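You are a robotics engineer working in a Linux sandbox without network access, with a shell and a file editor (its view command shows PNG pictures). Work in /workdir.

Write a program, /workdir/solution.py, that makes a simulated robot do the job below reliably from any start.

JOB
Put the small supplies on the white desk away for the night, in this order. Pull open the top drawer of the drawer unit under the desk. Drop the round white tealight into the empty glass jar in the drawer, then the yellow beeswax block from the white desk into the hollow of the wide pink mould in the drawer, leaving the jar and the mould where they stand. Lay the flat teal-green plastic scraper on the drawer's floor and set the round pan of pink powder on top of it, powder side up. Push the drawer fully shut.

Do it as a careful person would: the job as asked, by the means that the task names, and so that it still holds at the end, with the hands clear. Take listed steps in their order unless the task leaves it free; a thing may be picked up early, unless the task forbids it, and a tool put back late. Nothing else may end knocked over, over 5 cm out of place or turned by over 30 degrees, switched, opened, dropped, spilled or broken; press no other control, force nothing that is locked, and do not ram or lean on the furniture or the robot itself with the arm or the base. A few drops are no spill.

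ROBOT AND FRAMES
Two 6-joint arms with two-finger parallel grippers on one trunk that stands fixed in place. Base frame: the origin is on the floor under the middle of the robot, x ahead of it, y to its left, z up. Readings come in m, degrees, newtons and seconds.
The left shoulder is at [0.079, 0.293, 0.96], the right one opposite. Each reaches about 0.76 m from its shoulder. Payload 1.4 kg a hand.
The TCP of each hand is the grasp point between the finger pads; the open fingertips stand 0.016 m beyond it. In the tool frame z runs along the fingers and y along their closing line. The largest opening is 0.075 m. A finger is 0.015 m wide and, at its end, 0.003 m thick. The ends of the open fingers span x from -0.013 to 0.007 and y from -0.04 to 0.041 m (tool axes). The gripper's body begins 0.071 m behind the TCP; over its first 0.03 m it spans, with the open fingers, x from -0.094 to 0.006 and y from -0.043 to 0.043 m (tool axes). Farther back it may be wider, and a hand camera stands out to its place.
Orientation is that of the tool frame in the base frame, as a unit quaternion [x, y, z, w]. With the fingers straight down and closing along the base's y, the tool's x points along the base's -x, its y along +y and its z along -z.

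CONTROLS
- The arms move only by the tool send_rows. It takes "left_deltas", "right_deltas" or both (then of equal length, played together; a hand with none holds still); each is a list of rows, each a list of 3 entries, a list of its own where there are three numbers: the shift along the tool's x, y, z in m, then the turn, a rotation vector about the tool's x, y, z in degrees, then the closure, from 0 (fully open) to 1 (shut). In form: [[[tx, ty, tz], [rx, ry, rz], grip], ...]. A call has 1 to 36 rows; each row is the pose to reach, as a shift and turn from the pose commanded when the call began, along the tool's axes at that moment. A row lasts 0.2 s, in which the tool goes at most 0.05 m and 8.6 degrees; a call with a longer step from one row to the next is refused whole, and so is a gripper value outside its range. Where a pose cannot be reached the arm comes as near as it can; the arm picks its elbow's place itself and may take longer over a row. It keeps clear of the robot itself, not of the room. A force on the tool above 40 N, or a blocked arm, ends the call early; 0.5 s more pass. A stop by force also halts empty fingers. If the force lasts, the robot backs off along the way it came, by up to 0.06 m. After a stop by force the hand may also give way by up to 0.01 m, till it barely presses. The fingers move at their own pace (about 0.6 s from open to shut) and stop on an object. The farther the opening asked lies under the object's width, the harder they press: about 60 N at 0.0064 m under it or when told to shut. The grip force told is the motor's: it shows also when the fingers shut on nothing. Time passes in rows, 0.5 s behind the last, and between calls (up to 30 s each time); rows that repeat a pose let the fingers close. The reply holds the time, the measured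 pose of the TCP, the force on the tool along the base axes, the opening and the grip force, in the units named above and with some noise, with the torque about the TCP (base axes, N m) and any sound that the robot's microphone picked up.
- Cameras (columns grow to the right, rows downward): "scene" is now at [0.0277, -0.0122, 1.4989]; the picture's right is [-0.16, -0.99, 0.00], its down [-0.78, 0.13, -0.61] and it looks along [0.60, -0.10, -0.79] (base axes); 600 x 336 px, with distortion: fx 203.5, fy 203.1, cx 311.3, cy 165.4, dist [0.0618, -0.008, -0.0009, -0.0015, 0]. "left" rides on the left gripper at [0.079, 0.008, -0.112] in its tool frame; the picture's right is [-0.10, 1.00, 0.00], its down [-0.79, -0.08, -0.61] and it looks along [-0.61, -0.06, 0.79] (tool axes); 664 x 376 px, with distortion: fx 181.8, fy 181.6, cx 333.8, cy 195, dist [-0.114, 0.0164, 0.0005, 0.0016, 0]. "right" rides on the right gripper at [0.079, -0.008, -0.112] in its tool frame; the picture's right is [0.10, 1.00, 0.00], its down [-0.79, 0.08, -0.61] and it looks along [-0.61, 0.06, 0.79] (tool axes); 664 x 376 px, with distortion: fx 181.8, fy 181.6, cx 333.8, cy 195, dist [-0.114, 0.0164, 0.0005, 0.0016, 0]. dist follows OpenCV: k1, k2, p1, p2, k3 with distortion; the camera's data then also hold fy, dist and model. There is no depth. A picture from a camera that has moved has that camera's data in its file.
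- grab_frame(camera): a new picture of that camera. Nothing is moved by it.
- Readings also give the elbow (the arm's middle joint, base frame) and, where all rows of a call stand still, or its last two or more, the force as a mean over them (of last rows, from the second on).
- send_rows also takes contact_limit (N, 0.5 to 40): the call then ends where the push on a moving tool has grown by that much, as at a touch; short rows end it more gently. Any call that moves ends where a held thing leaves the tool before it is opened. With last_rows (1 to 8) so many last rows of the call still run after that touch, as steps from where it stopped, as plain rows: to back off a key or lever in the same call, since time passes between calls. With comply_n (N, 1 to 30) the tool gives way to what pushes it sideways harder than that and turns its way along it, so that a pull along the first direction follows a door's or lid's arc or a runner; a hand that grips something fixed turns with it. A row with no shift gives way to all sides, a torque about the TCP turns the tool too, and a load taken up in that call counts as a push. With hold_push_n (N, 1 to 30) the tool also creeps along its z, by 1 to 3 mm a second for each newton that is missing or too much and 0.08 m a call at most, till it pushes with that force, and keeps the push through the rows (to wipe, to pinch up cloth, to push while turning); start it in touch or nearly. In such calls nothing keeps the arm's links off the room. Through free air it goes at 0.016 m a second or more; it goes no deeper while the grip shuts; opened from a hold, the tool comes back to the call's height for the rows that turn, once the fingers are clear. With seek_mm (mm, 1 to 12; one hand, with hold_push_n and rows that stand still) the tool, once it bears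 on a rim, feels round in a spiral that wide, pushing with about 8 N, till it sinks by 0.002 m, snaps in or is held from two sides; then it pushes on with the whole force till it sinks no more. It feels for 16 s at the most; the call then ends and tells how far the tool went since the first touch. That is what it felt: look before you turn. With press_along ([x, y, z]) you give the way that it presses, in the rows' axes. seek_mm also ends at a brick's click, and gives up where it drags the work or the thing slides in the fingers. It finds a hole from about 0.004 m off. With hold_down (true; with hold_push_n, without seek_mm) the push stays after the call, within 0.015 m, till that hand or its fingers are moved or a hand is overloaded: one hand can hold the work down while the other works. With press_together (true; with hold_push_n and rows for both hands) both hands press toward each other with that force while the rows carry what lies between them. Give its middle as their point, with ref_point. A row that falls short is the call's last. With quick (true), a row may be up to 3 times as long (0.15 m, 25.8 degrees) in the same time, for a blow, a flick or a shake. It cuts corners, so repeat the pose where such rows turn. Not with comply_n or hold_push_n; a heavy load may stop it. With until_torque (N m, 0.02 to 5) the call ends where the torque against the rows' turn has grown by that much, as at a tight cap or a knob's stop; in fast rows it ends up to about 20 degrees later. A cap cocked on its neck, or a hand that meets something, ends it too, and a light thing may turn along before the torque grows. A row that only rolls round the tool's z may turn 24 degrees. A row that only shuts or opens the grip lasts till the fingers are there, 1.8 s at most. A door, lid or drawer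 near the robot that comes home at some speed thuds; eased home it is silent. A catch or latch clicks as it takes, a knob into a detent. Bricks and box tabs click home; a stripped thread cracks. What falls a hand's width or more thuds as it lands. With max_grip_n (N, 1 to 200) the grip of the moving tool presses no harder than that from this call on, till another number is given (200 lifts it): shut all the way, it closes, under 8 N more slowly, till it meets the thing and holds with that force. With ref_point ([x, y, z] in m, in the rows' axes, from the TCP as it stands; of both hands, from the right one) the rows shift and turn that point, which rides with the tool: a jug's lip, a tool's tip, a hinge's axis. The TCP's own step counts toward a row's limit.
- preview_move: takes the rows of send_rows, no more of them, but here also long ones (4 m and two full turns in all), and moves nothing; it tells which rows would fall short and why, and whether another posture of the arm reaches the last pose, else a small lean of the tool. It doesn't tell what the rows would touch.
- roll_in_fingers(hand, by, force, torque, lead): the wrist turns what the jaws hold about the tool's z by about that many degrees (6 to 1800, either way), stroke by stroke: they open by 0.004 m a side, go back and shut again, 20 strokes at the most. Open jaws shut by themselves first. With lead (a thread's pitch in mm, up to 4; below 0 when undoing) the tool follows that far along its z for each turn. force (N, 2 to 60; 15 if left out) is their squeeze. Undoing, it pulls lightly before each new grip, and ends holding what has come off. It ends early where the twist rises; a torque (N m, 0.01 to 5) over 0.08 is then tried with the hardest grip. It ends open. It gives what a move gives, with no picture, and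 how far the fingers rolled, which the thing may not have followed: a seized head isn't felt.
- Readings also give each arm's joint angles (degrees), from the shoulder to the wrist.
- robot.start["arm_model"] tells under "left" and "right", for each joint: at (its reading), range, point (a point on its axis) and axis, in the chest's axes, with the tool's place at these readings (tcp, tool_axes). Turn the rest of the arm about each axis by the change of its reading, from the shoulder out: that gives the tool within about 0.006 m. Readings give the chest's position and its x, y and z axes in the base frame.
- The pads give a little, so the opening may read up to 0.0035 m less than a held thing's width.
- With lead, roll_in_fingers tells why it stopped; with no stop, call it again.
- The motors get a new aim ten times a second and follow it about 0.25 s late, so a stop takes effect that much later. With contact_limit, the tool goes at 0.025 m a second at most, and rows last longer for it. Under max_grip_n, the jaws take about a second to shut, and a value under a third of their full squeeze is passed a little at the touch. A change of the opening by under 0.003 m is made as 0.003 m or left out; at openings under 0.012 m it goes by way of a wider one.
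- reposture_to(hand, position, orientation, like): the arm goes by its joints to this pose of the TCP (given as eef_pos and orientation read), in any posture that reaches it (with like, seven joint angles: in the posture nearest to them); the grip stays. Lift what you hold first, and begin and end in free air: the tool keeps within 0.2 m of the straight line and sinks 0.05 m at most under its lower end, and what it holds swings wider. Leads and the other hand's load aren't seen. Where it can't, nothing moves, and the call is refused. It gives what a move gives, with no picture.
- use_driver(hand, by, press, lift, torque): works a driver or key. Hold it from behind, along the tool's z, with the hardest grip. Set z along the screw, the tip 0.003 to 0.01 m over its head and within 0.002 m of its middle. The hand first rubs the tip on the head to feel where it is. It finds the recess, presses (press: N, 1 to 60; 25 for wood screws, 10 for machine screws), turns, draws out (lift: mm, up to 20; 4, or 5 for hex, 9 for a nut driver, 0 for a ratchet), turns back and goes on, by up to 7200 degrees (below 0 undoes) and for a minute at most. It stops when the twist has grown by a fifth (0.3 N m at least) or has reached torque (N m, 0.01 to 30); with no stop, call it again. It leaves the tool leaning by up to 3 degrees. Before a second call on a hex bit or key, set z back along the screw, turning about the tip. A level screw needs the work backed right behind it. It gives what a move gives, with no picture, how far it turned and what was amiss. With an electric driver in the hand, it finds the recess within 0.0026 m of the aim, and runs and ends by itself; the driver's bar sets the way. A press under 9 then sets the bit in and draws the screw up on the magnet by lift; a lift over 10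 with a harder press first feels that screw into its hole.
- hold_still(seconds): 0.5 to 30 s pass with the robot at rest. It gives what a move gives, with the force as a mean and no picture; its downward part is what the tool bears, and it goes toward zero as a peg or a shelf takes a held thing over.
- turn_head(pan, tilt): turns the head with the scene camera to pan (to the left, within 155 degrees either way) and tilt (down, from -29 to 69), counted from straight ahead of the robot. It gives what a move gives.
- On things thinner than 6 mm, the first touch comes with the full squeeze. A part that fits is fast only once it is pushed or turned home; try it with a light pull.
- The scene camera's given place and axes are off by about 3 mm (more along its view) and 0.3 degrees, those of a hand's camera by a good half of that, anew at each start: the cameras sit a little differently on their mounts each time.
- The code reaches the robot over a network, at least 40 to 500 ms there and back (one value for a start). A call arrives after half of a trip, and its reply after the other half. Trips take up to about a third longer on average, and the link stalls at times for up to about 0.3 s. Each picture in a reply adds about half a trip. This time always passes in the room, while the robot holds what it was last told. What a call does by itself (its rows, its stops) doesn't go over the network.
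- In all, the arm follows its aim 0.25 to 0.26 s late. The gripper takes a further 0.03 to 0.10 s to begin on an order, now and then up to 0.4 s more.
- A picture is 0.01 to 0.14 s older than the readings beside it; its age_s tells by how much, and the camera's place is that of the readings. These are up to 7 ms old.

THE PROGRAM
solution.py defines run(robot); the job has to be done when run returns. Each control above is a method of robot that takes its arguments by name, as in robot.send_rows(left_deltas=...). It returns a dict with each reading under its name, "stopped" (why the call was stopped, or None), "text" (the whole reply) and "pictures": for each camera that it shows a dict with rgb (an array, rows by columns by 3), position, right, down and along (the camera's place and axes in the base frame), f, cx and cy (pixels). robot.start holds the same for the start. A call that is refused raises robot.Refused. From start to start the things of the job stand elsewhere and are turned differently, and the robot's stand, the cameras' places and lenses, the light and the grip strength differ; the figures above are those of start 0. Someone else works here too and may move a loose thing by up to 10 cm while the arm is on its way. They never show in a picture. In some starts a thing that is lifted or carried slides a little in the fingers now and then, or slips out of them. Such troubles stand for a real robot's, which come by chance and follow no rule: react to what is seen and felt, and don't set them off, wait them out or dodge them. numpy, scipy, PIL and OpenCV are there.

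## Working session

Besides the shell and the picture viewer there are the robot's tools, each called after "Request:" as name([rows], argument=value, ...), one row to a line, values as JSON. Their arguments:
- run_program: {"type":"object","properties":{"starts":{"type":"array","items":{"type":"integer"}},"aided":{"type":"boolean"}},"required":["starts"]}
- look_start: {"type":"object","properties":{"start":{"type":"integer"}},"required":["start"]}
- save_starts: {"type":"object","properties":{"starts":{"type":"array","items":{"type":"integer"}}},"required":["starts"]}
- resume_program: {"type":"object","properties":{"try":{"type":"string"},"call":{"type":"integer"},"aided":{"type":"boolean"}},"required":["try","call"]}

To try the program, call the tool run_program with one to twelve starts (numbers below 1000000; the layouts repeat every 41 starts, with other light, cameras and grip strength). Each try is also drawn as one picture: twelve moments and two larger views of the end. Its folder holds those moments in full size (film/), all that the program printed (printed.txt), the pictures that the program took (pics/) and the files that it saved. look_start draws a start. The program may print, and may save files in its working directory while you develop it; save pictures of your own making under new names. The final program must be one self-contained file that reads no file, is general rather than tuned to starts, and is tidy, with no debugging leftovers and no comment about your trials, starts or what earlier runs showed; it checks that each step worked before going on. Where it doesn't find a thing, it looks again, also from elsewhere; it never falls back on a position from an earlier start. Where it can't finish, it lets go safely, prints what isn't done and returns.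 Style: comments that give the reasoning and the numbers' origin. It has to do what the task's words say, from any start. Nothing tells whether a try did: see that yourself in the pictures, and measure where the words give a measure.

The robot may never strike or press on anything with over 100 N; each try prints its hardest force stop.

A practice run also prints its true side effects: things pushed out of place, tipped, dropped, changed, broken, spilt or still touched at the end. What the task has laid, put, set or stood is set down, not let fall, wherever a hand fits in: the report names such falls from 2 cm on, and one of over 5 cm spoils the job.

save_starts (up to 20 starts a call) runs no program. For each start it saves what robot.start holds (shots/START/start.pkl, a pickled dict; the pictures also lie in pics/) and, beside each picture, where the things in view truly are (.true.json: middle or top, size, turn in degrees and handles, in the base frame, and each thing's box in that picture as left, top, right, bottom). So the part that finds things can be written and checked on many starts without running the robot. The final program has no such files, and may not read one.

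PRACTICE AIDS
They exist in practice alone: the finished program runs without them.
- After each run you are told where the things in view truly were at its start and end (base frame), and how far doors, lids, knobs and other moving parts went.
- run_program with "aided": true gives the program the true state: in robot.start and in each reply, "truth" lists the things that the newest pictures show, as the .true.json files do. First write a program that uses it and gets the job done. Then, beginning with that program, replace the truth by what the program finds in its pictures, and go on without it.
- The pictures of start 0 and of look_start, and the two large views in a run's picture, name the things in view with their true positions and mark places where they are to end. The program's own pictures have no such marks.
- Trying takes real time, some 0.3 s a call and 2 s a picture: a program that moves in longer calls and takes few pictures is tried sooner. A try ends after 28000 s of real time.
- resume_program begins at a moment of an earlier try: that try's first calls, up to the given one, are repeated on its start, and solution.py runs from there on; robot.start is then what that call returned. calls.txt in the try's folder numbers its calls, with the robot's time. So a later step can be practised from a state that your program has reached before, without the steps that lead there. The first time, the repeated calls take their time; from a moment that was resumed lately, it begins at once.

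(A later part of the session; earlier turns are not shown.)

Request:
run_program(starts=[13,14,20,26,28,22,2,11,34], aided=true)

```text
start 13: the program ran to its end; ended at 16 s after 10 calls; force stops 0; side effects: none; picture: runs/017_start13/film.png
truly, at the start (base frame, m): top drawer unit drawer middle [0.42, -0.608, 0.554], slid to 0.0 (shut 0.0, open 0.535); tealight middle [0.393, -0.385, 0.758], turned 86.0 degrees; yellow beeswax block middle [0.365, -0.467, 0.758], turned 3.0 degrees; green plastic wax scraper middle [0.495, -0.502, 0.753], turned 2.0 degrees; pan of pink mica middle [0.521, -0.354, 0.756], turned 64.0 degrees; red glue tape roller middle [0.305, -0.52, 0.758], turned 180.0 degrees; warming plate plug middle [0.242, -0.774, 0.807], turned -180.0 degrees; dial middle [0.41, -0.8, 0.798], turned to 0.0 degrees (shut 0.0, open 355.0); warming plate cord middle [0.56, -0.699, 0.757]; kitchen timer middle [0.41, -0.8, 0.767], turned -180.0 degrees
truly, at the end (base frame, m): top drawer unit drawer middle [0.42, -0.608, 0.554], slid to 0.0 (shut 0.0, open 0.535); tealight middle [0.393, -0.385, 0.758], turned 86.0 degrees; yellow beeswax block middle [0.365, -0.467, 0.758], turned 3.0 degrees; green plastic wax scraper middle [0.495, -0.502, 0.753], turned 2.0 degrees; pan of pink mica middle [0.521, -0.354, 0.756], turned 64.0 degrees; red glue tape roller middle [0.305, -0.52, 0.758], turned 180.0 degrees; warming plate plug middle [0.242, -0.774, 0.807], turned -180.0 degrees
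truly, parts that move: top drawer unit drawer slides from 0 (shut) to 535 (open) mm: 0 at the start, 0 to 0 on the way, 0 at the end; dial turns from 0 (shut) to 355 (open) degrees: 0 at the start, 0 to 0 on the way, 0 at the end

start 14: the program ran to its end; ended at 18 s after 10 calls; force stops 0; side effects: none; picture: runs/017_start14/film.png
truly, at the start (base frame, m): top drawer unit drawer middle [0.47, -0.558, 0.554], slid to 0.0 (shut 0.0, open 0.535); tealight middle [0.539, -0.338, 0.758], turned -178.0 degrees; yellow beeswax block middle [0.271, -0.38, 0.758], turned 136.0 degrees; green plastic wax scraper middle [0.507, -0.516, 0.753], turned -179.0 degrees; pan of pink mica middle [0.624, -0.413, 0.756], turned 97.0 degrees; red glue tape roller middle [0.283, -0.51, 0.758], turned 180.0 degrees; warming plate plug middle [0.292, -0.724, 0.807], turned -180.0 degrees
truly, at the end (base frame, m): top drawer unit drawer middle [0.47, -0.558, 0.554], slid to 0.0 (shut 0.0, open 0.535); tealight middle [0.539, -0.338, 0.758], turned -178.0 degrees; yellow beeswax block middle [0.271, -0.38, 0.758], turned 136.0 degrees; green plastic wax scraper middle [0.507, -0.516, 0.753], turned -179.0 degrees; pan of pink mica middle [0.624, -0.413, 0.756], turned 97.0 degrees; red glue tape roller middle [0.283, -0.51, 0.758], turned 180.0 degrees; warming plate plug middle [0.292, -0.724, 0.807], turned -180.0 degrees
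truly, parts that move: top drawer unit drawer slides from 0 (shut) to 535 (open) mm: 0 at the start, 0 to 0 on the way, 0 at the end

start 20: the program ran to its end; ended at 16 s after 10 calls; force stops 0; side effects: none; picture: runs/017_start20/film.png
truly, at the start (base frame, m): top drawer unit drawer middle [0.52, -0.508, 0.554], slid to 0.0 (shut 0.0, open 0.535); tealight middle [0.608, -0.425, 0.758], turned -71.0 degrees; yellow beeswax block middle [0.515, -0.33, 0.758], turned -105.0 degrees; green plastic wax scraper middle [0.544, -0.53, 0.753], turned 103.0 degrees; pan of pink mica middle [0.733, -0.353, 0.756], turned -154.0 degrees; warming plate plug middle [0.342, -0.674, 0.807], turned -180.0 degrees; red glue tape roller middle [0.405, -0.533, 0.758], turned 180.0 degrees; dial middle [0.51, -0.7, 0.798], turned to 0.0 degrees (shut 0.0, open 355.0); kitchen timer middle [0.51, -0.7, 0.767], turned -180.0 degrees
truly, at the end (base frame, m): top drawer unit drawer middle [0.52, -0.508, 0.554], slid to 0.0 (shut 0.0, open 0.535); tealight middle [0.608, -0.425, 0.758], turned -71.0 degrees; yellow beeswax block middle [0.515, -0.33, 0.758], turned -105.0 degrees; green plastic wax scraper middle [0.544, -0.53, 0.753], turned 103.0 degrees; pan of pink mica middle [0.733, -0.353, 0.756], turned -154.0 degrees; warming plate plug middle [0.342, -0.674, 0.807], turned -180.0 degrees; red glue tape roller middle [0.405, -0.533, 0.758], turned 180.0 degrees
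truly, parts that move: top drawer unit drawer slides from 0 (shut) to 535 (open) mm: 0 at the start, 0 to 0 on the way, 0 at the end; dial turns from 0 (shut) to 355 (open) degrees: 0 at the start, 0 to 0 on the way, 0 at the end

start 26: the program ran to its end; ended at 16 s after 10 calls; force stops 0; side effects: none; picture: runs/017_start26/film.png
truly, at the start (base frame, m): top drawer unit drawer middle [0.52, -0.608, 0.554], slid to 0.0 (shut 0.0, open 0.535); tealight middle [0.65, -0.364, 0.758], turned -83.0 degrees; yellow beeswax block middle [0.581, -0.405, 0.758], turned -71.0 degrees; green plastic wax scraper middle [0.618, -0.547, 0.753], turned -19.0 degrees; pan of pink mica middle [0.596, -0.473, 0.756], turned -4.0 degrees; red glue tape roller middle [0.405, -0.485, 0.758], turned 180.0 degrees; warming plate plug middle [0.342, -0.774, 0.807], turned 180.0 degrees; dial middle [0.51, -0.8, 0.798], turned to 0.0 degrees (shut 0.0, open 355.0)
truly, at the end (base frame, m): top drawer unit drawer middle [0.52, -0.608, 0.554], slid to 0.0 (shut 0.0, open 0.535); tealight middle [0.65, -0.364, 0.758], turned -83.0 degrees; yellow beeswax block middle [0.581, -0.405, 0.758], turned -71.0 degrees; green plastic wax scraper middle [0.618, -0.547, 0.753], turned -19.0 degrees; pan of pink mica middle [0.596, -0.473, 0.756], turned -4.0 degrees; warming plate plug middle [0.342, -0.774, 0.807], turned 180.0 degrees; red glue tape roller middle [0.405, -0.485, 0.758], turned 180.0 degrees
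truly, parts that move: top drawer unit drawer slides from 0 (shut) to 535 (open) mm: 0 at the start, 0 to 0 on the way, 0 at the end; dial turns from 0 (shut) to 355 (open) degrees: 0 at the start, 0 to 0 on the way, 0 at the end

start 28: the program ran to its end; ended at 19 s after 10 calls; force stops 0; side effects: none; picture: runs/017_start28/film.png
truly, at the start (base frame, m): top drawer unit drawer middle [0.47, -0.558, 0.554], slid to 0.0 (shut 0.0, open 0.535); tealight middle [0.473, -0.433, 0.758], turned 171.0 degrees; yellow beeswax block middle [0.434, -0.337, 0.758], turned 150.0 degrees; green plastic wax scraper middle [0.404, -0.543, 0.753], turned 91.0 degrees; pan of pink mica middle [0.73, -0.329, 0.756], turned 45.0 degrees; red glue tape roller middle [0.355, -0.464, 0.758], turned 180.0 degrees; warming plate plug middle [0.292, -0.724, 0.807], turned -180.0 degrees; dial middle [0.46, -0.75, 0.798], turned to 0.0 degrees (shut 0.0, open 355.0); warming plate cord middle [0.61, -0.649, 0.757]; kitchen timer middle [0.46, -0.75, 0.767], turned -180.0 degrees
truly, at the end (base frame, m): top drawer unit drawer middle [0.47, -0.558, 0.554], slid to 0.0 (shut 0.0, open 0.535); tealight middle [0.473, -0.433, 0.758], turned 171.0 degrees; yellow beeswax block middle [0.434, -0.337, 0.758], turned 150.0 degrees; green plastic wax scraper middle [0.404, -0.543, 0.753], turned 91.0 degrees; pan of pink mica middle [0.73, -0.329, 0.756], turned 45.0 degrees; warming plate plug middle [0.292, -0.724, 0.807], turned -180.0 degrees; red glue tape roller middle [0.355, -0.464, 0.758], turned 180.0 degrees
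truly, parts that move: top drawer unit drawer slides from 0 (shut) to 535 (open) mm: 0 at the start, 0 to 0 on the way, 0 at the end; dial turns from 0 (shut) to 355 (open) degrees: 0 at the start, 0 to 0 on the way, 0 at the end

start 22: the program ran to its end; ended at 16 s after 10 calls; force stops 0; side effects: none; picture: runs/017_start22/film.png
truly, at the start (base frame, m): top drawer unit drawer middle [0.798, -0.204, 0.554], slid to 0.0 (shut 0.0, open 0.535); tealight middle [0.733, 0.04, 0.758], turned 121.0 degrees; yellow beeswax block middle [0.572, -0.238, 0.758], turned 162.0 degrees; green plastic wax scraper middle [0.732, -0.114, 0.753], turned 177.0 degrees; pan of pink mica middle [0.651, -0.041, 0.756], turned 54.0 degrees
truly, at the end (base frame, m): top drawer unit drawer middle [0.798, -0.204, 0.554], slid to 0.0 (shut 0.0, open 0.535); tealight middle [0.733, 0.04, 0.758], turned 121.0 degrees; yellow beeswax block middle [0.572, -0.238, 0.758], turned 162.0 degrees; green plastic wax scraper middle [0.732, -0.114, 0.753], turned 177.0 degrees; pan of pink mica middle [0.651, -0.041, 0.756], turned 54.0 degrees
truly, parts that move: top drawer unit drawer slides from 0 (shut) to 535 (open) mm: 0 at the start, 0 to 0 on the way, 0 at the end

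start 2: the program ran to its end; ended at 17 s after 10 calls; force stops 0; side effects: none; picture: runs/017_start2/film.png
truly, at the start (base frame, m): top drawer unit drawer middle [0.769, 0.303, 0.554], slid to 0.0 (shut 0.0, open 0.535); tealight middle [0.553, 0.334, 0.758], turned 86.0 degrees; yellow beeswax block middle [0.616, 0.269, 0.758], turned 139.0 degrees; green plastic wax scraper middle [0.776, 0.323, 0.753], turned -46.0 degrees; pan of pink mica middle [0.46, 0.369, 0.756], turned -154.0 degrees
truly, at the end (base frame, m): top drawer unit drawer middle [0.769, 0.303, 0.554], slid to 0.0 (shut 0.0, open 0.535); tealight middle [0.553, 0.334, 0.758], turned 86.0 degrees; yellow beeswax block middle [0.616, 0.269, 0.758], turned 139.0 degrees; green plastic wax scraper middle [0.776, 0.323, 0.753], turned -46.0 degrees; pan of pink mica middle [0.46, 0.369, 0.756], turned -154.0 degrees
truly, parts that move: top drawer unit drawer slides from 0 (shut) to 535 (open) mm: 0 at the start, 0 to 0 on the way, 0 at the end

start 11: the program ran to its end; ended at 16 s after 10 calls; force stops 0; side effects: none; picture: runs/017_start11/film.png
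truly, at the start (base frame, m): top drawer unit drawer middle [0.43, 0.508, 0.554], slid to 0.0 (shut 0.0, open 0.535); tealight middle [0.367, 0.367, 0.758], turned -106.0 degrees; yellow beeswax block middle [0.5, 0.353, 0.758], turned 64.0 degrees; green plastic wax scraper middle [0.186, 0.462, 0.753], turned 137.0 degrees; pan of pink mica middle [0.235, 0.374, 0.756], turned 20.0 degrees; red glue tape roller middle [0.457, 0.46, 0.758], turned 0.0 degrees; warming plate cord middle [0.29, 0.599, 0.757]
truly, at the end (base frame, m): top drawer unit drawer middle [0.43, 0.508, 0.554], slid to 0.0 (shut 0.0, open 0.535); tealight middle [0.367, 0.367, 0.758], turned -106.0 degrees; yellow beeswax block middle [0.5, 0.353, 0.758], turned 64.0 degrees; green plastic wax scraper middle [0.186, 0.462, 0.753], turned 137.0 degrees; pan of pink mica middle [0.235, 0.374, 0.756], turned 20.0 degrees; blue hand fan middle [0.003, 0.725, 0.768], turned 16.0 degrees; warming plate cord middle [0.29, 0.599, 0.757]
truly, parts that move: top drawer unit drawer slides from 0 (shut) to 535 (open) mm: 0 at the start, 0 to 0 on the way, 0 at the end; fan rotor turns from 0 (shut) to 360 (open) degrees: 0 at the start, 0 to 0 on the way, 0 at the end

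start 34: the program ran to its end; ended at 17 s after 10 calls; force stops 0; side effects: none; picture: runs/017_start34/film.png
truly, at the start (base frame, m): top drawer unit drawer middle [0.48, 0.408, 0.554], slid to 0.0 (shut 0.0, open 0.535); tealight middle [0.363, 0.293, 0.758], turned 32.0 degrees; yellow beeswax block middle [0.668, 0.181, 0.758], turned 149.0 degrees; green plastic wax scraper middle [0.459, 0.349, 0.753], turned -154.0 degrees; pan of pink mica middle [0.236, 0.231, 0.756], turned 85.0 degrees; warming plate cord middle [0.34, 0.499, 0.757]; red glue tape roller middle [0.595, 0.319, 0.758], turned 0.0 degrees; dial middle [0.49, 0.6, 0.798], turned to 0.0 degrees (shut 0.0, open 355.0); kitchen timer middle [0.49, 0.6, 0.767], turned 0.0 degrees
truly, at the end (base frame, m): top drawer unit drawer middle [0.48, 0.408, 0.554], slid to 0.0 (shut 0.0, open 0.535); tealight middle [0.363, 0.293, 0.758], turned 32.0 degrees; yellow beeswax block middle [0.668, 0.181, 0.758], turned 149.0 degrees; green plastic wax scraper middle [0.459, 0.349, 0.753], turned -154.0 degrees; pan of pink mica middle [0.236, 0.231, 0.756], turned 85.0 degrees; blue hand fan middle [0.053, 0.625, 0.768], turned 16.0 degrees; warming plate middle [-0.163, 0.588, 0.804], turned 2.0 degrees; warming plate cord middle [0.34, 0.499, 0.757]; tall rosebud mould middle [-0.046, 0.812, 0.78], turned 0.0 degrees; wick case lid middle [0.305, 0.768, 0.785], turned to -0.0 degrees (shut 0.0, open 125.0); cream wick case middle [0.307, 0.765, 0.765], turned -13.0 degrees; scale lamp key middle [0.233, 0.832, 0.782], slid to -0.0 (shut 0.0, open 0.002)
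truly, parts that move: top drawer unit drawer slides from 0 (shut) to 535 (open) mm: 0 at the start, 0 to 0 on the way, 0 at the end; dial turns from 0 (shut) to 355 (open) degrees: 0 at the start, 0 to 0 on the way, 0 at the end; fan rotor turns from 0 (shut) to 360 (open) degrees: 0 at the start, 0 to 0 on the way, 0 at the end; wick case lid turns from 0 (shut) to 125 (open) degrees: -0 at the start, -0 to -0 on the way, -0 at the end; scale lamp key slides from 0 (shut) to 2 (open) mm: -0 at the start, -0 to -0 on the way, -0 at the end
```

```bash
cd /workdir && ls && ls src dev runs && wc -l src/* && cat build.sh
```

```text
__pycache__
build.sh
dev
kin0.py
pics
runs
shots
solution.py
src
start0
t.py
tab.py
dev:
cache.py
cam.py
ex.py
ex1.py
ex2.py
ex3.py
ex4.py
fit0.py
judge.py
kin.py
man.py
mos.py
shifts.py
sim.py
tr.py

runs:
002_start1
004_start0
005_start0
006_start27
007_start36
007_start8
008_start0
008_start5
009_start0
009_start8
010_start0
010_start22
010_start7
010_start8
011_start8
012_start7
012_start8
013_start0
013_start11
013_start22
013_start3
014_start1
014_start11
014_start2
014_start22
014_start3
014_start4
014_start5
014_start6
015_start0
016_start10
016_start11
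016_start12
016_start13
016_start14
016_start17
016_start21
016_start22
016_start3
016_start9
017_start11
017_start13
017_start14
017_start2
017_start20
017_start22
017_start26
017_start28
017_start34

src:
dev_a.py
dev_b.py
dev_c.py
dev_log.py
p1_kin.py
p2_world.py
p3_arm.py
p4_view.py
p5_find.py
p6_drawer.py
p7_plan.py
p8_job.py
     6 src/dev_a.py
    22 src/dev_b.py
     6 src/dev_c.py
    51 src/dev_log.py
   128 src/p1_kin.py
   158 src/p2_world.py
   289 src/p3_arm.py
   253 src/p4_view.py
   327 src/p5_find.py
   126 src/p6_drawer.py
   180 src/p7_plan.py
   462 src/p8_job.py
  2008 total
#!/bin/sh
# ./build.sh dev_a  -> development build;  ./build.sh  -> final program
cd /workdir
if [ -n "$1" ]; then cat src/p*.py src/dev_log.py src/$1.py > solution.py; else cat src/p*.py | grep -v '\.say(' > solution.py; fi
python3 -m py_compile solution.py
```

```bash
cd /workdir && cat src/p1*.py src/p2*.py
```

```text
from contextlib import suppress

import cv2
import numpy as np
from scipy.ndimage import gaussian_filter, gaussian_filter1d, map_coordinates
from scipy.spatial.transform import Rotation

UP = np.array([0.0, 0.0, 1.0])
rad = np.radians


class Trouble(Exception):
    """A step that cannot be finished; the text says why."""


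class NoWay(Trouble):
    """An arm cannot get to where it was to go."""


class Slipped(Exception):
    """What a hand carried is no longer in it."""


# ---------------------------------------------------------------- kinematics
# Link lengths are those of robot.start["arm_model"], brought to its zero posture. Joints are
# signed so that both arms share one model: azimuth, shoulder, elbow, wrist pitch, yaw and roll.
SIDE = {"left": 1.0, "right": -1.0}
UPPER, FORE, FORE_RISE, WRIST = 0.264, 0.245, 0.06, 0.074
WRIST_TO_TCP = np.array([0.044, 0.0, 0.1663])          # tool axes
LINK_TO_TOOL = np.array([[0, 0, 1.0], [0, 1, 0], [-1, 0, 0]])
# The joints' ranges less 3 degrees; the elbow stays 8 degrees short of straight (13.8).
Q_LOW = rad([-140, -60, 22, -85, -80, -115])
Q_HIGH = rad([140, 115, 168, 85, 80, 115])


def turn(axis, angle):
    """Rotation matrices about x (0), y (1) or z (2), for any array of angles."""
    c, s = np.cos(angle), np.sin(angle)
    i, j = (axis + 1) % 3, (axis + 2) % 3
    m = np.zeros(np.shape(angle) + (3, 3))
    m[..., axis, axis] = 1
    m[..., i, i] = m[..., j, j] = c
    m[..., j, i], m[..., i, j] = s, -s
    return m


def unit(v):
    return v / np.maximum(np.linalg.norm(v, axis=-1, keepdims=True), 1e-12)


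def wrap(angle, period=2 * np.pi):
    return (angle + period / 2) % period - period / 2


def apply(rot, v):
    return (rot @ np.asarray(v, float)[..., None])[..., 0]


def combos(*axes):
    """All combinations of the given values, as flat arrays."""
    return [g.ravel() for g in np.meshgrid(*axes, indexing="ij")]


def mount(hand):
    return np.array([0.06, 0.3 * SIDE[hand], 0.96])


def tool_axes(azimuth, pitch, yaw, roll):
    return turn(2, azimuth) @ turn(1, pitch) @ turn(2, yaw) @ turn(0, roll) @ LINK_TO_TOOL


def tool_angles(q):
    """The four angles that make up the tool's orientation."""
    return np.stack([q[..., 0], q[..., 1:4].sum(-1) - np.pi / 2, q[..., 4], q[..., 5]], -1)


def forward(hand, q):
    """TCP, tool axes and points along the links (shoulder, elbow, the forearm's root, wrist
    pitch joint, wrist centre, wrist yaw motor)."""
    base = turn(2, q[..., 0])
    upper = base @ turn(1, q[..., 1])
    fore = upper @ turn(1, q[..., 2] - np.pi / 2)
    link = fore @ turn(1, q[..., 3])
    shoulder = mount(hand) + 0.02 * base[..., 0]
    elbow = shoulder + UPPER * upper[..., 2]
    root = elbow + FORE_RISE * fore[..., 2]
    pitch = root + FORE * fore[..., 0]
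    wrist = pitch + WRIST * link[..., 0]
    rot = link @ turn(2, q[..., 4]) @ turn(0, q[..., 5]) @ LINK_TO_TOOL
    points = np.stack([shoulder, elbow, root, pitch, wrist, wrist + 0.052 * link[..., 2]], -2)
    return wrist + rot @ WRIST_TO_TCP, rot, points


def inverse(hand, pos, rot):
    """Joint angles, elbow up. Beyond the reach the elbow reads straight, which is out of range."""
    wrist = pos - rot @ WRIST_TO_TCP - mount(hand)
    azimuth = np.arctan2(wrist[..., 1], wrist[..., 0])
    m = turn(2, -azimuth) @ rot @ LINK_TO_TOOL.T
    pitch, roll = np.arctan2(-m[..., 2, 0], m[..., 0, 0]), np.arctan2(-m[..., 1, 2], m[..., 1, 1])
    yaw = np.arcsin(np.clip(m[..., 1, 0], -1, 1))
    r = np.hypot(wrist[..., 0], wrist[..., 1]) - 0.02 - WRIST * np.cos(pitch)
    z = wrist[..., 2] + WRIST * np.sin(pitch)
    fore = np.hypot(FORE, FORE_RISE)
    bend = np.arccos(np.clip((r * r + z * z - UPPER ** 2 - fore ** 2) / (2 * UPPER * fore), -1, 1))
    shoulder = np.arctan2(r, z) - np.arctan2(fore * np.sin(bend), UPPER + fore * np.cos(bend))
    elbow = bend + np.arctan2(FORE_RISE, FORE)
    return np.stack([azimuth, shoulder, elbow, pitch - shoulder - elbow + np.pi / 2, yaw, roll], -1)


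def slack(q):
    """How far the tightest joint is from its end; negative when out of range."""
    return np.minimum(q - Q_LOW, Q_HIGH - q).min(-1)


def pointing(yaw, tilt):
    """Tool axes with a level closing line. The camera is on the side opposite to the heading
    `yaw`; a positive tilt swings the fingers toward that heading and lowers the camera."""
    return turn(2, yaw) @ turn(1, -np.asarray(tilt)) @ np.diag([-1.0, 1.0, -1.0])


def heading_of(rot):
    return np.arctan2(-rot[0, 1], rot[1, 1])


def tilt_of(rot):
    return np.arctan2(-rot[2, 0], -rot[2, 2])


# ------------------------------------------------------------------ the room
# The furniture was measured in calibrated pictures. Its place and heading are found anew at
# every start. The desk frame has its origin on the floor under the shut top handle, with `a`
# the way the drawer opens, `u` along the desk's edge (toward its free end) and z up.
DESK_TOP, DESK_EDGE, DESK_END, DESK_START = 0.75, -0.002, 0.236, -0.98
CLEAR_DEPTH = 0.34                  # the strip in front of the cord, where the supplies lie
TRAVEL = 0.535                      # of the drawer
BAR_Z, BAR_WIDTH = 0.57, 0.012      # the handle
PANEL_FACE, PANEL_BACK, PANEL_FOOT, PANEL_TOP, PANEL_HALF = -0.04, -0.058, 0.504, 0.637, 0.2
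FLOOR_Z, WALL_TOP, INNER_HALF, INNER_FRONT, INNER_BACK = 0.537, 0.608, 0.16, -0.068, -0.614
# Length, width, height and corner radius of the loose things.
SIZE = {"tealight": (0.038, 0.038, 0.017, 0.019), "block": (0.045, 0.03, 0.016, 0.002),
        "scraper": (0.075, 0.05, 0.007, 0.005), "pan": (0.05, 0.05, 0.012, 0.025),
        "jar": (0.063, 0.063, 0.068, 0.0315), "mould": (0.11, 0.11, 0.035, 0.015)}
SUPPLIES, VESSELS = ("tealight", "block", "scraper", "pan"), ("jar", "mould")
BYSTANDERS = {"roller": DESK_TOP, "pegs": FLOOR_Z}      # a red tape roller and wooden pegs, and what they lie on
# Two layers, over the desk and in the drawer, hold the loose things wherever someone has moved them.
LAYERS = ("desk_layer", "drawer_layer")

# The hand as spheres (x, y, z, radius in tool axes), from pictures of it. A finger is a triangular
# plate that thickens from 3 mm at the tip to 24 mm at the root; its y counts from the pad.
TIP = 0.016
FINGER = np.array([[0.004, 0.002, 0.014, 0.002], [-0.004, 0.002, 0.014, 0.002],
                   [0.002, 0.005, -0.004, 0.005], [-0.017, 0.005, -0.004, 0.005],
                   [-0.001, 0.008, -0.026, 0.008], [-0.034, 0.008, -0.026, 0.008],
                   [-0.004, 0.012, -0.05, 0.012], [-0.045, 0.012, -0.05, 0.012],
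                   [-0.083, 0.012, -0.062, 0.012]])
BODY = np.array([[x, y, -0.074, 0.014] for x in (-0.082, -0.044, -0.006) for y in (-0.032, 0, 0.032)]
                + [[-0.044, 0, z, 0.034] for z in (-0.105, -0.135, -0.17)]
                + [[-0.085, 0, -0.1, 0.016], [0.01, 0, -0.122, 0.012], [0.045, 0, -0.122, 0.012]])
CAMERA_BALL = np.array([0.086, 0.008, -0.121, 0.018])
SIGHT = np.array([-0.26, 0.0, 0.966])   # a line of sight that passes well clear of the fingertips
TIPS = 8                            # the first spheres of a hand are those of its fingertips
# The arm as spheres: between which two points of forward(), how far along, and the radius.
LINKS = np.array([[5, 5, 0, 0.043], [3, 4, 0.5, 0.04], [3, 3, 0, 0.045], [2, 3, 0.8, 0.038],
                  [2, 3, 0.6, 0.038], [2, 3, 0.4, 0.038], [2, 3, 0.2, 0.04], [2, 2, 0, 0.045],
                  [1, 1, 0, 0.05], [0, 1, 0.75, 0.04]])


def rounded(length, width, corner, z, shift=0.0):
    """Points round a level rectangle with round corners; a circle if they are as large as can be."""
    angles = rad(np.arange(0, 360, 10) + 5)
    c, s = np.cos(angles), np.sin(angles)
    return np.stack([shift + np.sign(c) * (length / 2 - corner) + corner * c,
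                     np.sign(s) * (width / 2 - corner) + corner * s, np.full(len(c), z)], 1)


def circle(radius, z):
    return rounded(2 * radius, 2 * radius, radius, z)


class Thing:
    """A loose thing: the middle of its foot (base frame) and the heading of its long side."""

    def __init__(self, name, pos, yaw=0.0, size=None):
        self.name, self.pos, self.yaw = name, np.array(pos, float), float(yaw)
        self.length, self.width, self.height, self.corner = size or SIZE[name]
        self.round = self.width == 2 * self.corner

    def outline(self, margin=0.0):
        """Points round its foot and its top, widened by a margin."""
        rings = [rounded(self.length + 2 * margin, self.width + 2 * margin, self.corner + margin, z)[1::3]
                 for z in (0.0, self.height)]
        return self.pos + np.vstack(rings) @ turn(2, self.yaw).T

    def solid(self):
        return (*self.pos[:2], self.yaw, self.length / 2, self.width / 2, self.corner,
                self.pos[2], self.pos[2] + self.height)


def distance(points, solid):
    """Signed distance to an upright prism (x, y, yaw, half length, half width, corner radius,
    bottom, top)."""
    x, y, yaw, half_l, half_w, corner, low, high = solid
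    dx, dy, c, s = points[..., 0] - x, points[..., 1] - y, np.cos(yaw), np.sin(yaw)
    a = np.abs(c * dx + s * dy) - (half_l - corner)
    b = np.abs(c * dy - s * dx) - (half_w - corner)
    flat = np.sqrt(np.maximum(a, 0) ** 2 + np.maximum(b, 0) ** 2) + np.minimum(np.maximum(a, b), 0) - corner
    tall = np.maximum(low - points[..., 2], points[..., 2] - high)
    return np.sqrt(np.maximum(flat, 0) ** 2 + np.maximum(tall, 0) ** 2) + np.minimum(np.maximum(flat, tall), 0)


class World:
    """What is known of the room."""

    def __init__(self):
        self.origin, self.heading = None, 0.0
        self.opening = 0.0
        self.things = {}

    @property
    def axes(self):
        return turn(2, self.heading)

    def point(self, a, u, z):
        return self.origin + np.stack(np.broadcast_arrays(a, u, z), -1) @ self.axes.T

    def local(self, points):
        return (points - self.origin) @ self.axes

    def box(self, a0, a1, u0, u1, z0, z1):
        x, y, _ = self.point((a0 + a1) / 2, (u0 + u1) / 2, 0.0)
        return x, y, self.heading, (a1 - a0) / 2, (u1 - u0) / 2, 0.0, z0, z1

    def in_drawer(self, pos):
        return pos[2] < PANEL_TOP

    def above(self, pos, rise=None):
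        """The hand's way to and from a pose: its point `rise` higher, or else its end, which is 50 mm
        higher and has the fingertips and what they hold clear of the drawer's layer. From the back of
        the drawer it slants out from under the desk."""
        whole = np.maximum(0.05, WALL_TOP + TIP + 0.015 - pos[..., 2:])
        outward = np.clip(0.6 * (0.1 - self.local(pos)[..., :1]), 0, 0.045) * (pos[..., 2:] < 0.7)
        return pos + (whole if rise is None else rise) * (UP + outward / whole * self.axes[:, 0])

    def overhang(self, points):
        """How far points are from being well over the desk or the open drawer."""
        flat = points * [1, 1, 0]
        return np.maximum(0, np.minimum(
            distance(flat, self.box(-CLEAR_DEPTH, -0.04, DESK_START, DESK_END - 0.04, -1, 1)),
            distance(flat, self.box(-0.1, self.opening + INNER_FRONT - 0.04, -0.11, 0.11, -1, 1))))

    def slide_to(self, opening):
        """Note the drawer's new opening; what stands in it rides along."""
        for thing in self.things.values():
            if self.in_drawer(thing.pos):
                thing.pos = thing.pos + (opening - self.opening) * self.axes[:, 0]
        self.opening = opening

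    def solids(self, skip=()):
        """The obstacles by name: the furniture, the loose things and the robot's own stand, which is
        as large as preview_move shows it to be."""
        found = {"platform": (0, 0, 0, 0.16, 0.43, 0, 0.789, 0.9), "column": (0, 0, 0, 0.08, 0.11, 0.02, 0, 1.6)}
        found.update({hand + "_foot": (*mount(hand)[:2], 0, 0.06, 0.06, 0.06, 0.9, 1.0) for hand in SIDE})
        if self.origin is not None:
            s = self.opening
            found.update(
                desk=self.box(-1.0, DESK_EDGE, -1.6, DESK_END, 0.725, DESK_TOP),
                desk_layer=self.box(-CLEAR_DEPTH, DESK_EDGE, -0.6, DESK_END, DESK_TOP, DESK_TOP + 0.018),
                cord=self.box(-0.39, -CLEAR_DEPTH, -0.5, 0.2, DESK_TOP, 0.76),
                clutter=self.box(-1.0, -0.385, -1.6, DESK_END, DESK_TOP, 0.875),
                shelf=self.box(-1.0, -0.68, -1.6, 0.0, DESK_TOP, 1.25),
                side_desk=self.box(-0.33, 1.2, -1.6, DESK_START, 0.0, 0.9),
                unit=self.box(-0.7, PANEL_FACE, -0.205, DESK_END, 0.0, 0.65),
                low_handle=self.box(PANEL_FACE, 0.006, -0.085, 0.085, 0.39, 0.42),
                panel=self.box(s + PANEL_BACK, s + PANEL_FACE, -PANEL_HALF, PANEL_HALF, PANEL_FOOT, PANEL_TOP),
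                handle=self.box(s + PANEL_FACE, s + 0.006, -0.085, 0.085, BAR_Z - 0.006, BAR_Z + 0.006))
            if s > 0.02:
                found.update(
                    floor=self.box(PANEL_FACE, s + PANEL_FACE, -0.175, 0.175, 0.51, FLOOR_Z),
                    drawer_layer=self.box(PANEL_FACE, s + INNER_FRONT, -INNER_HALF, INNER_HALF, FLOOR_Z, WALL_TOP),
                    front_wall=self.box(s + INNER_FRONT, s + PANEL_BACK, -0.175, 0.175, 0.51, WALL_TOP),
                    near_wall=self.box(PANEL_FACE, s + PANEL_FACE, -0.175, -INNER_HALF, 0.51, WALL_TOP),
                    far_wall=self.box(PANEL_FACE, s + PANEL_FACE, INNER_HALF, 0.175, 0.51, WALL_TOP))
        found.update({name: thing.solid() for name, thing in self.things.items()})
        return {name: solid for name, solid in found.items() if name not in skip}
```

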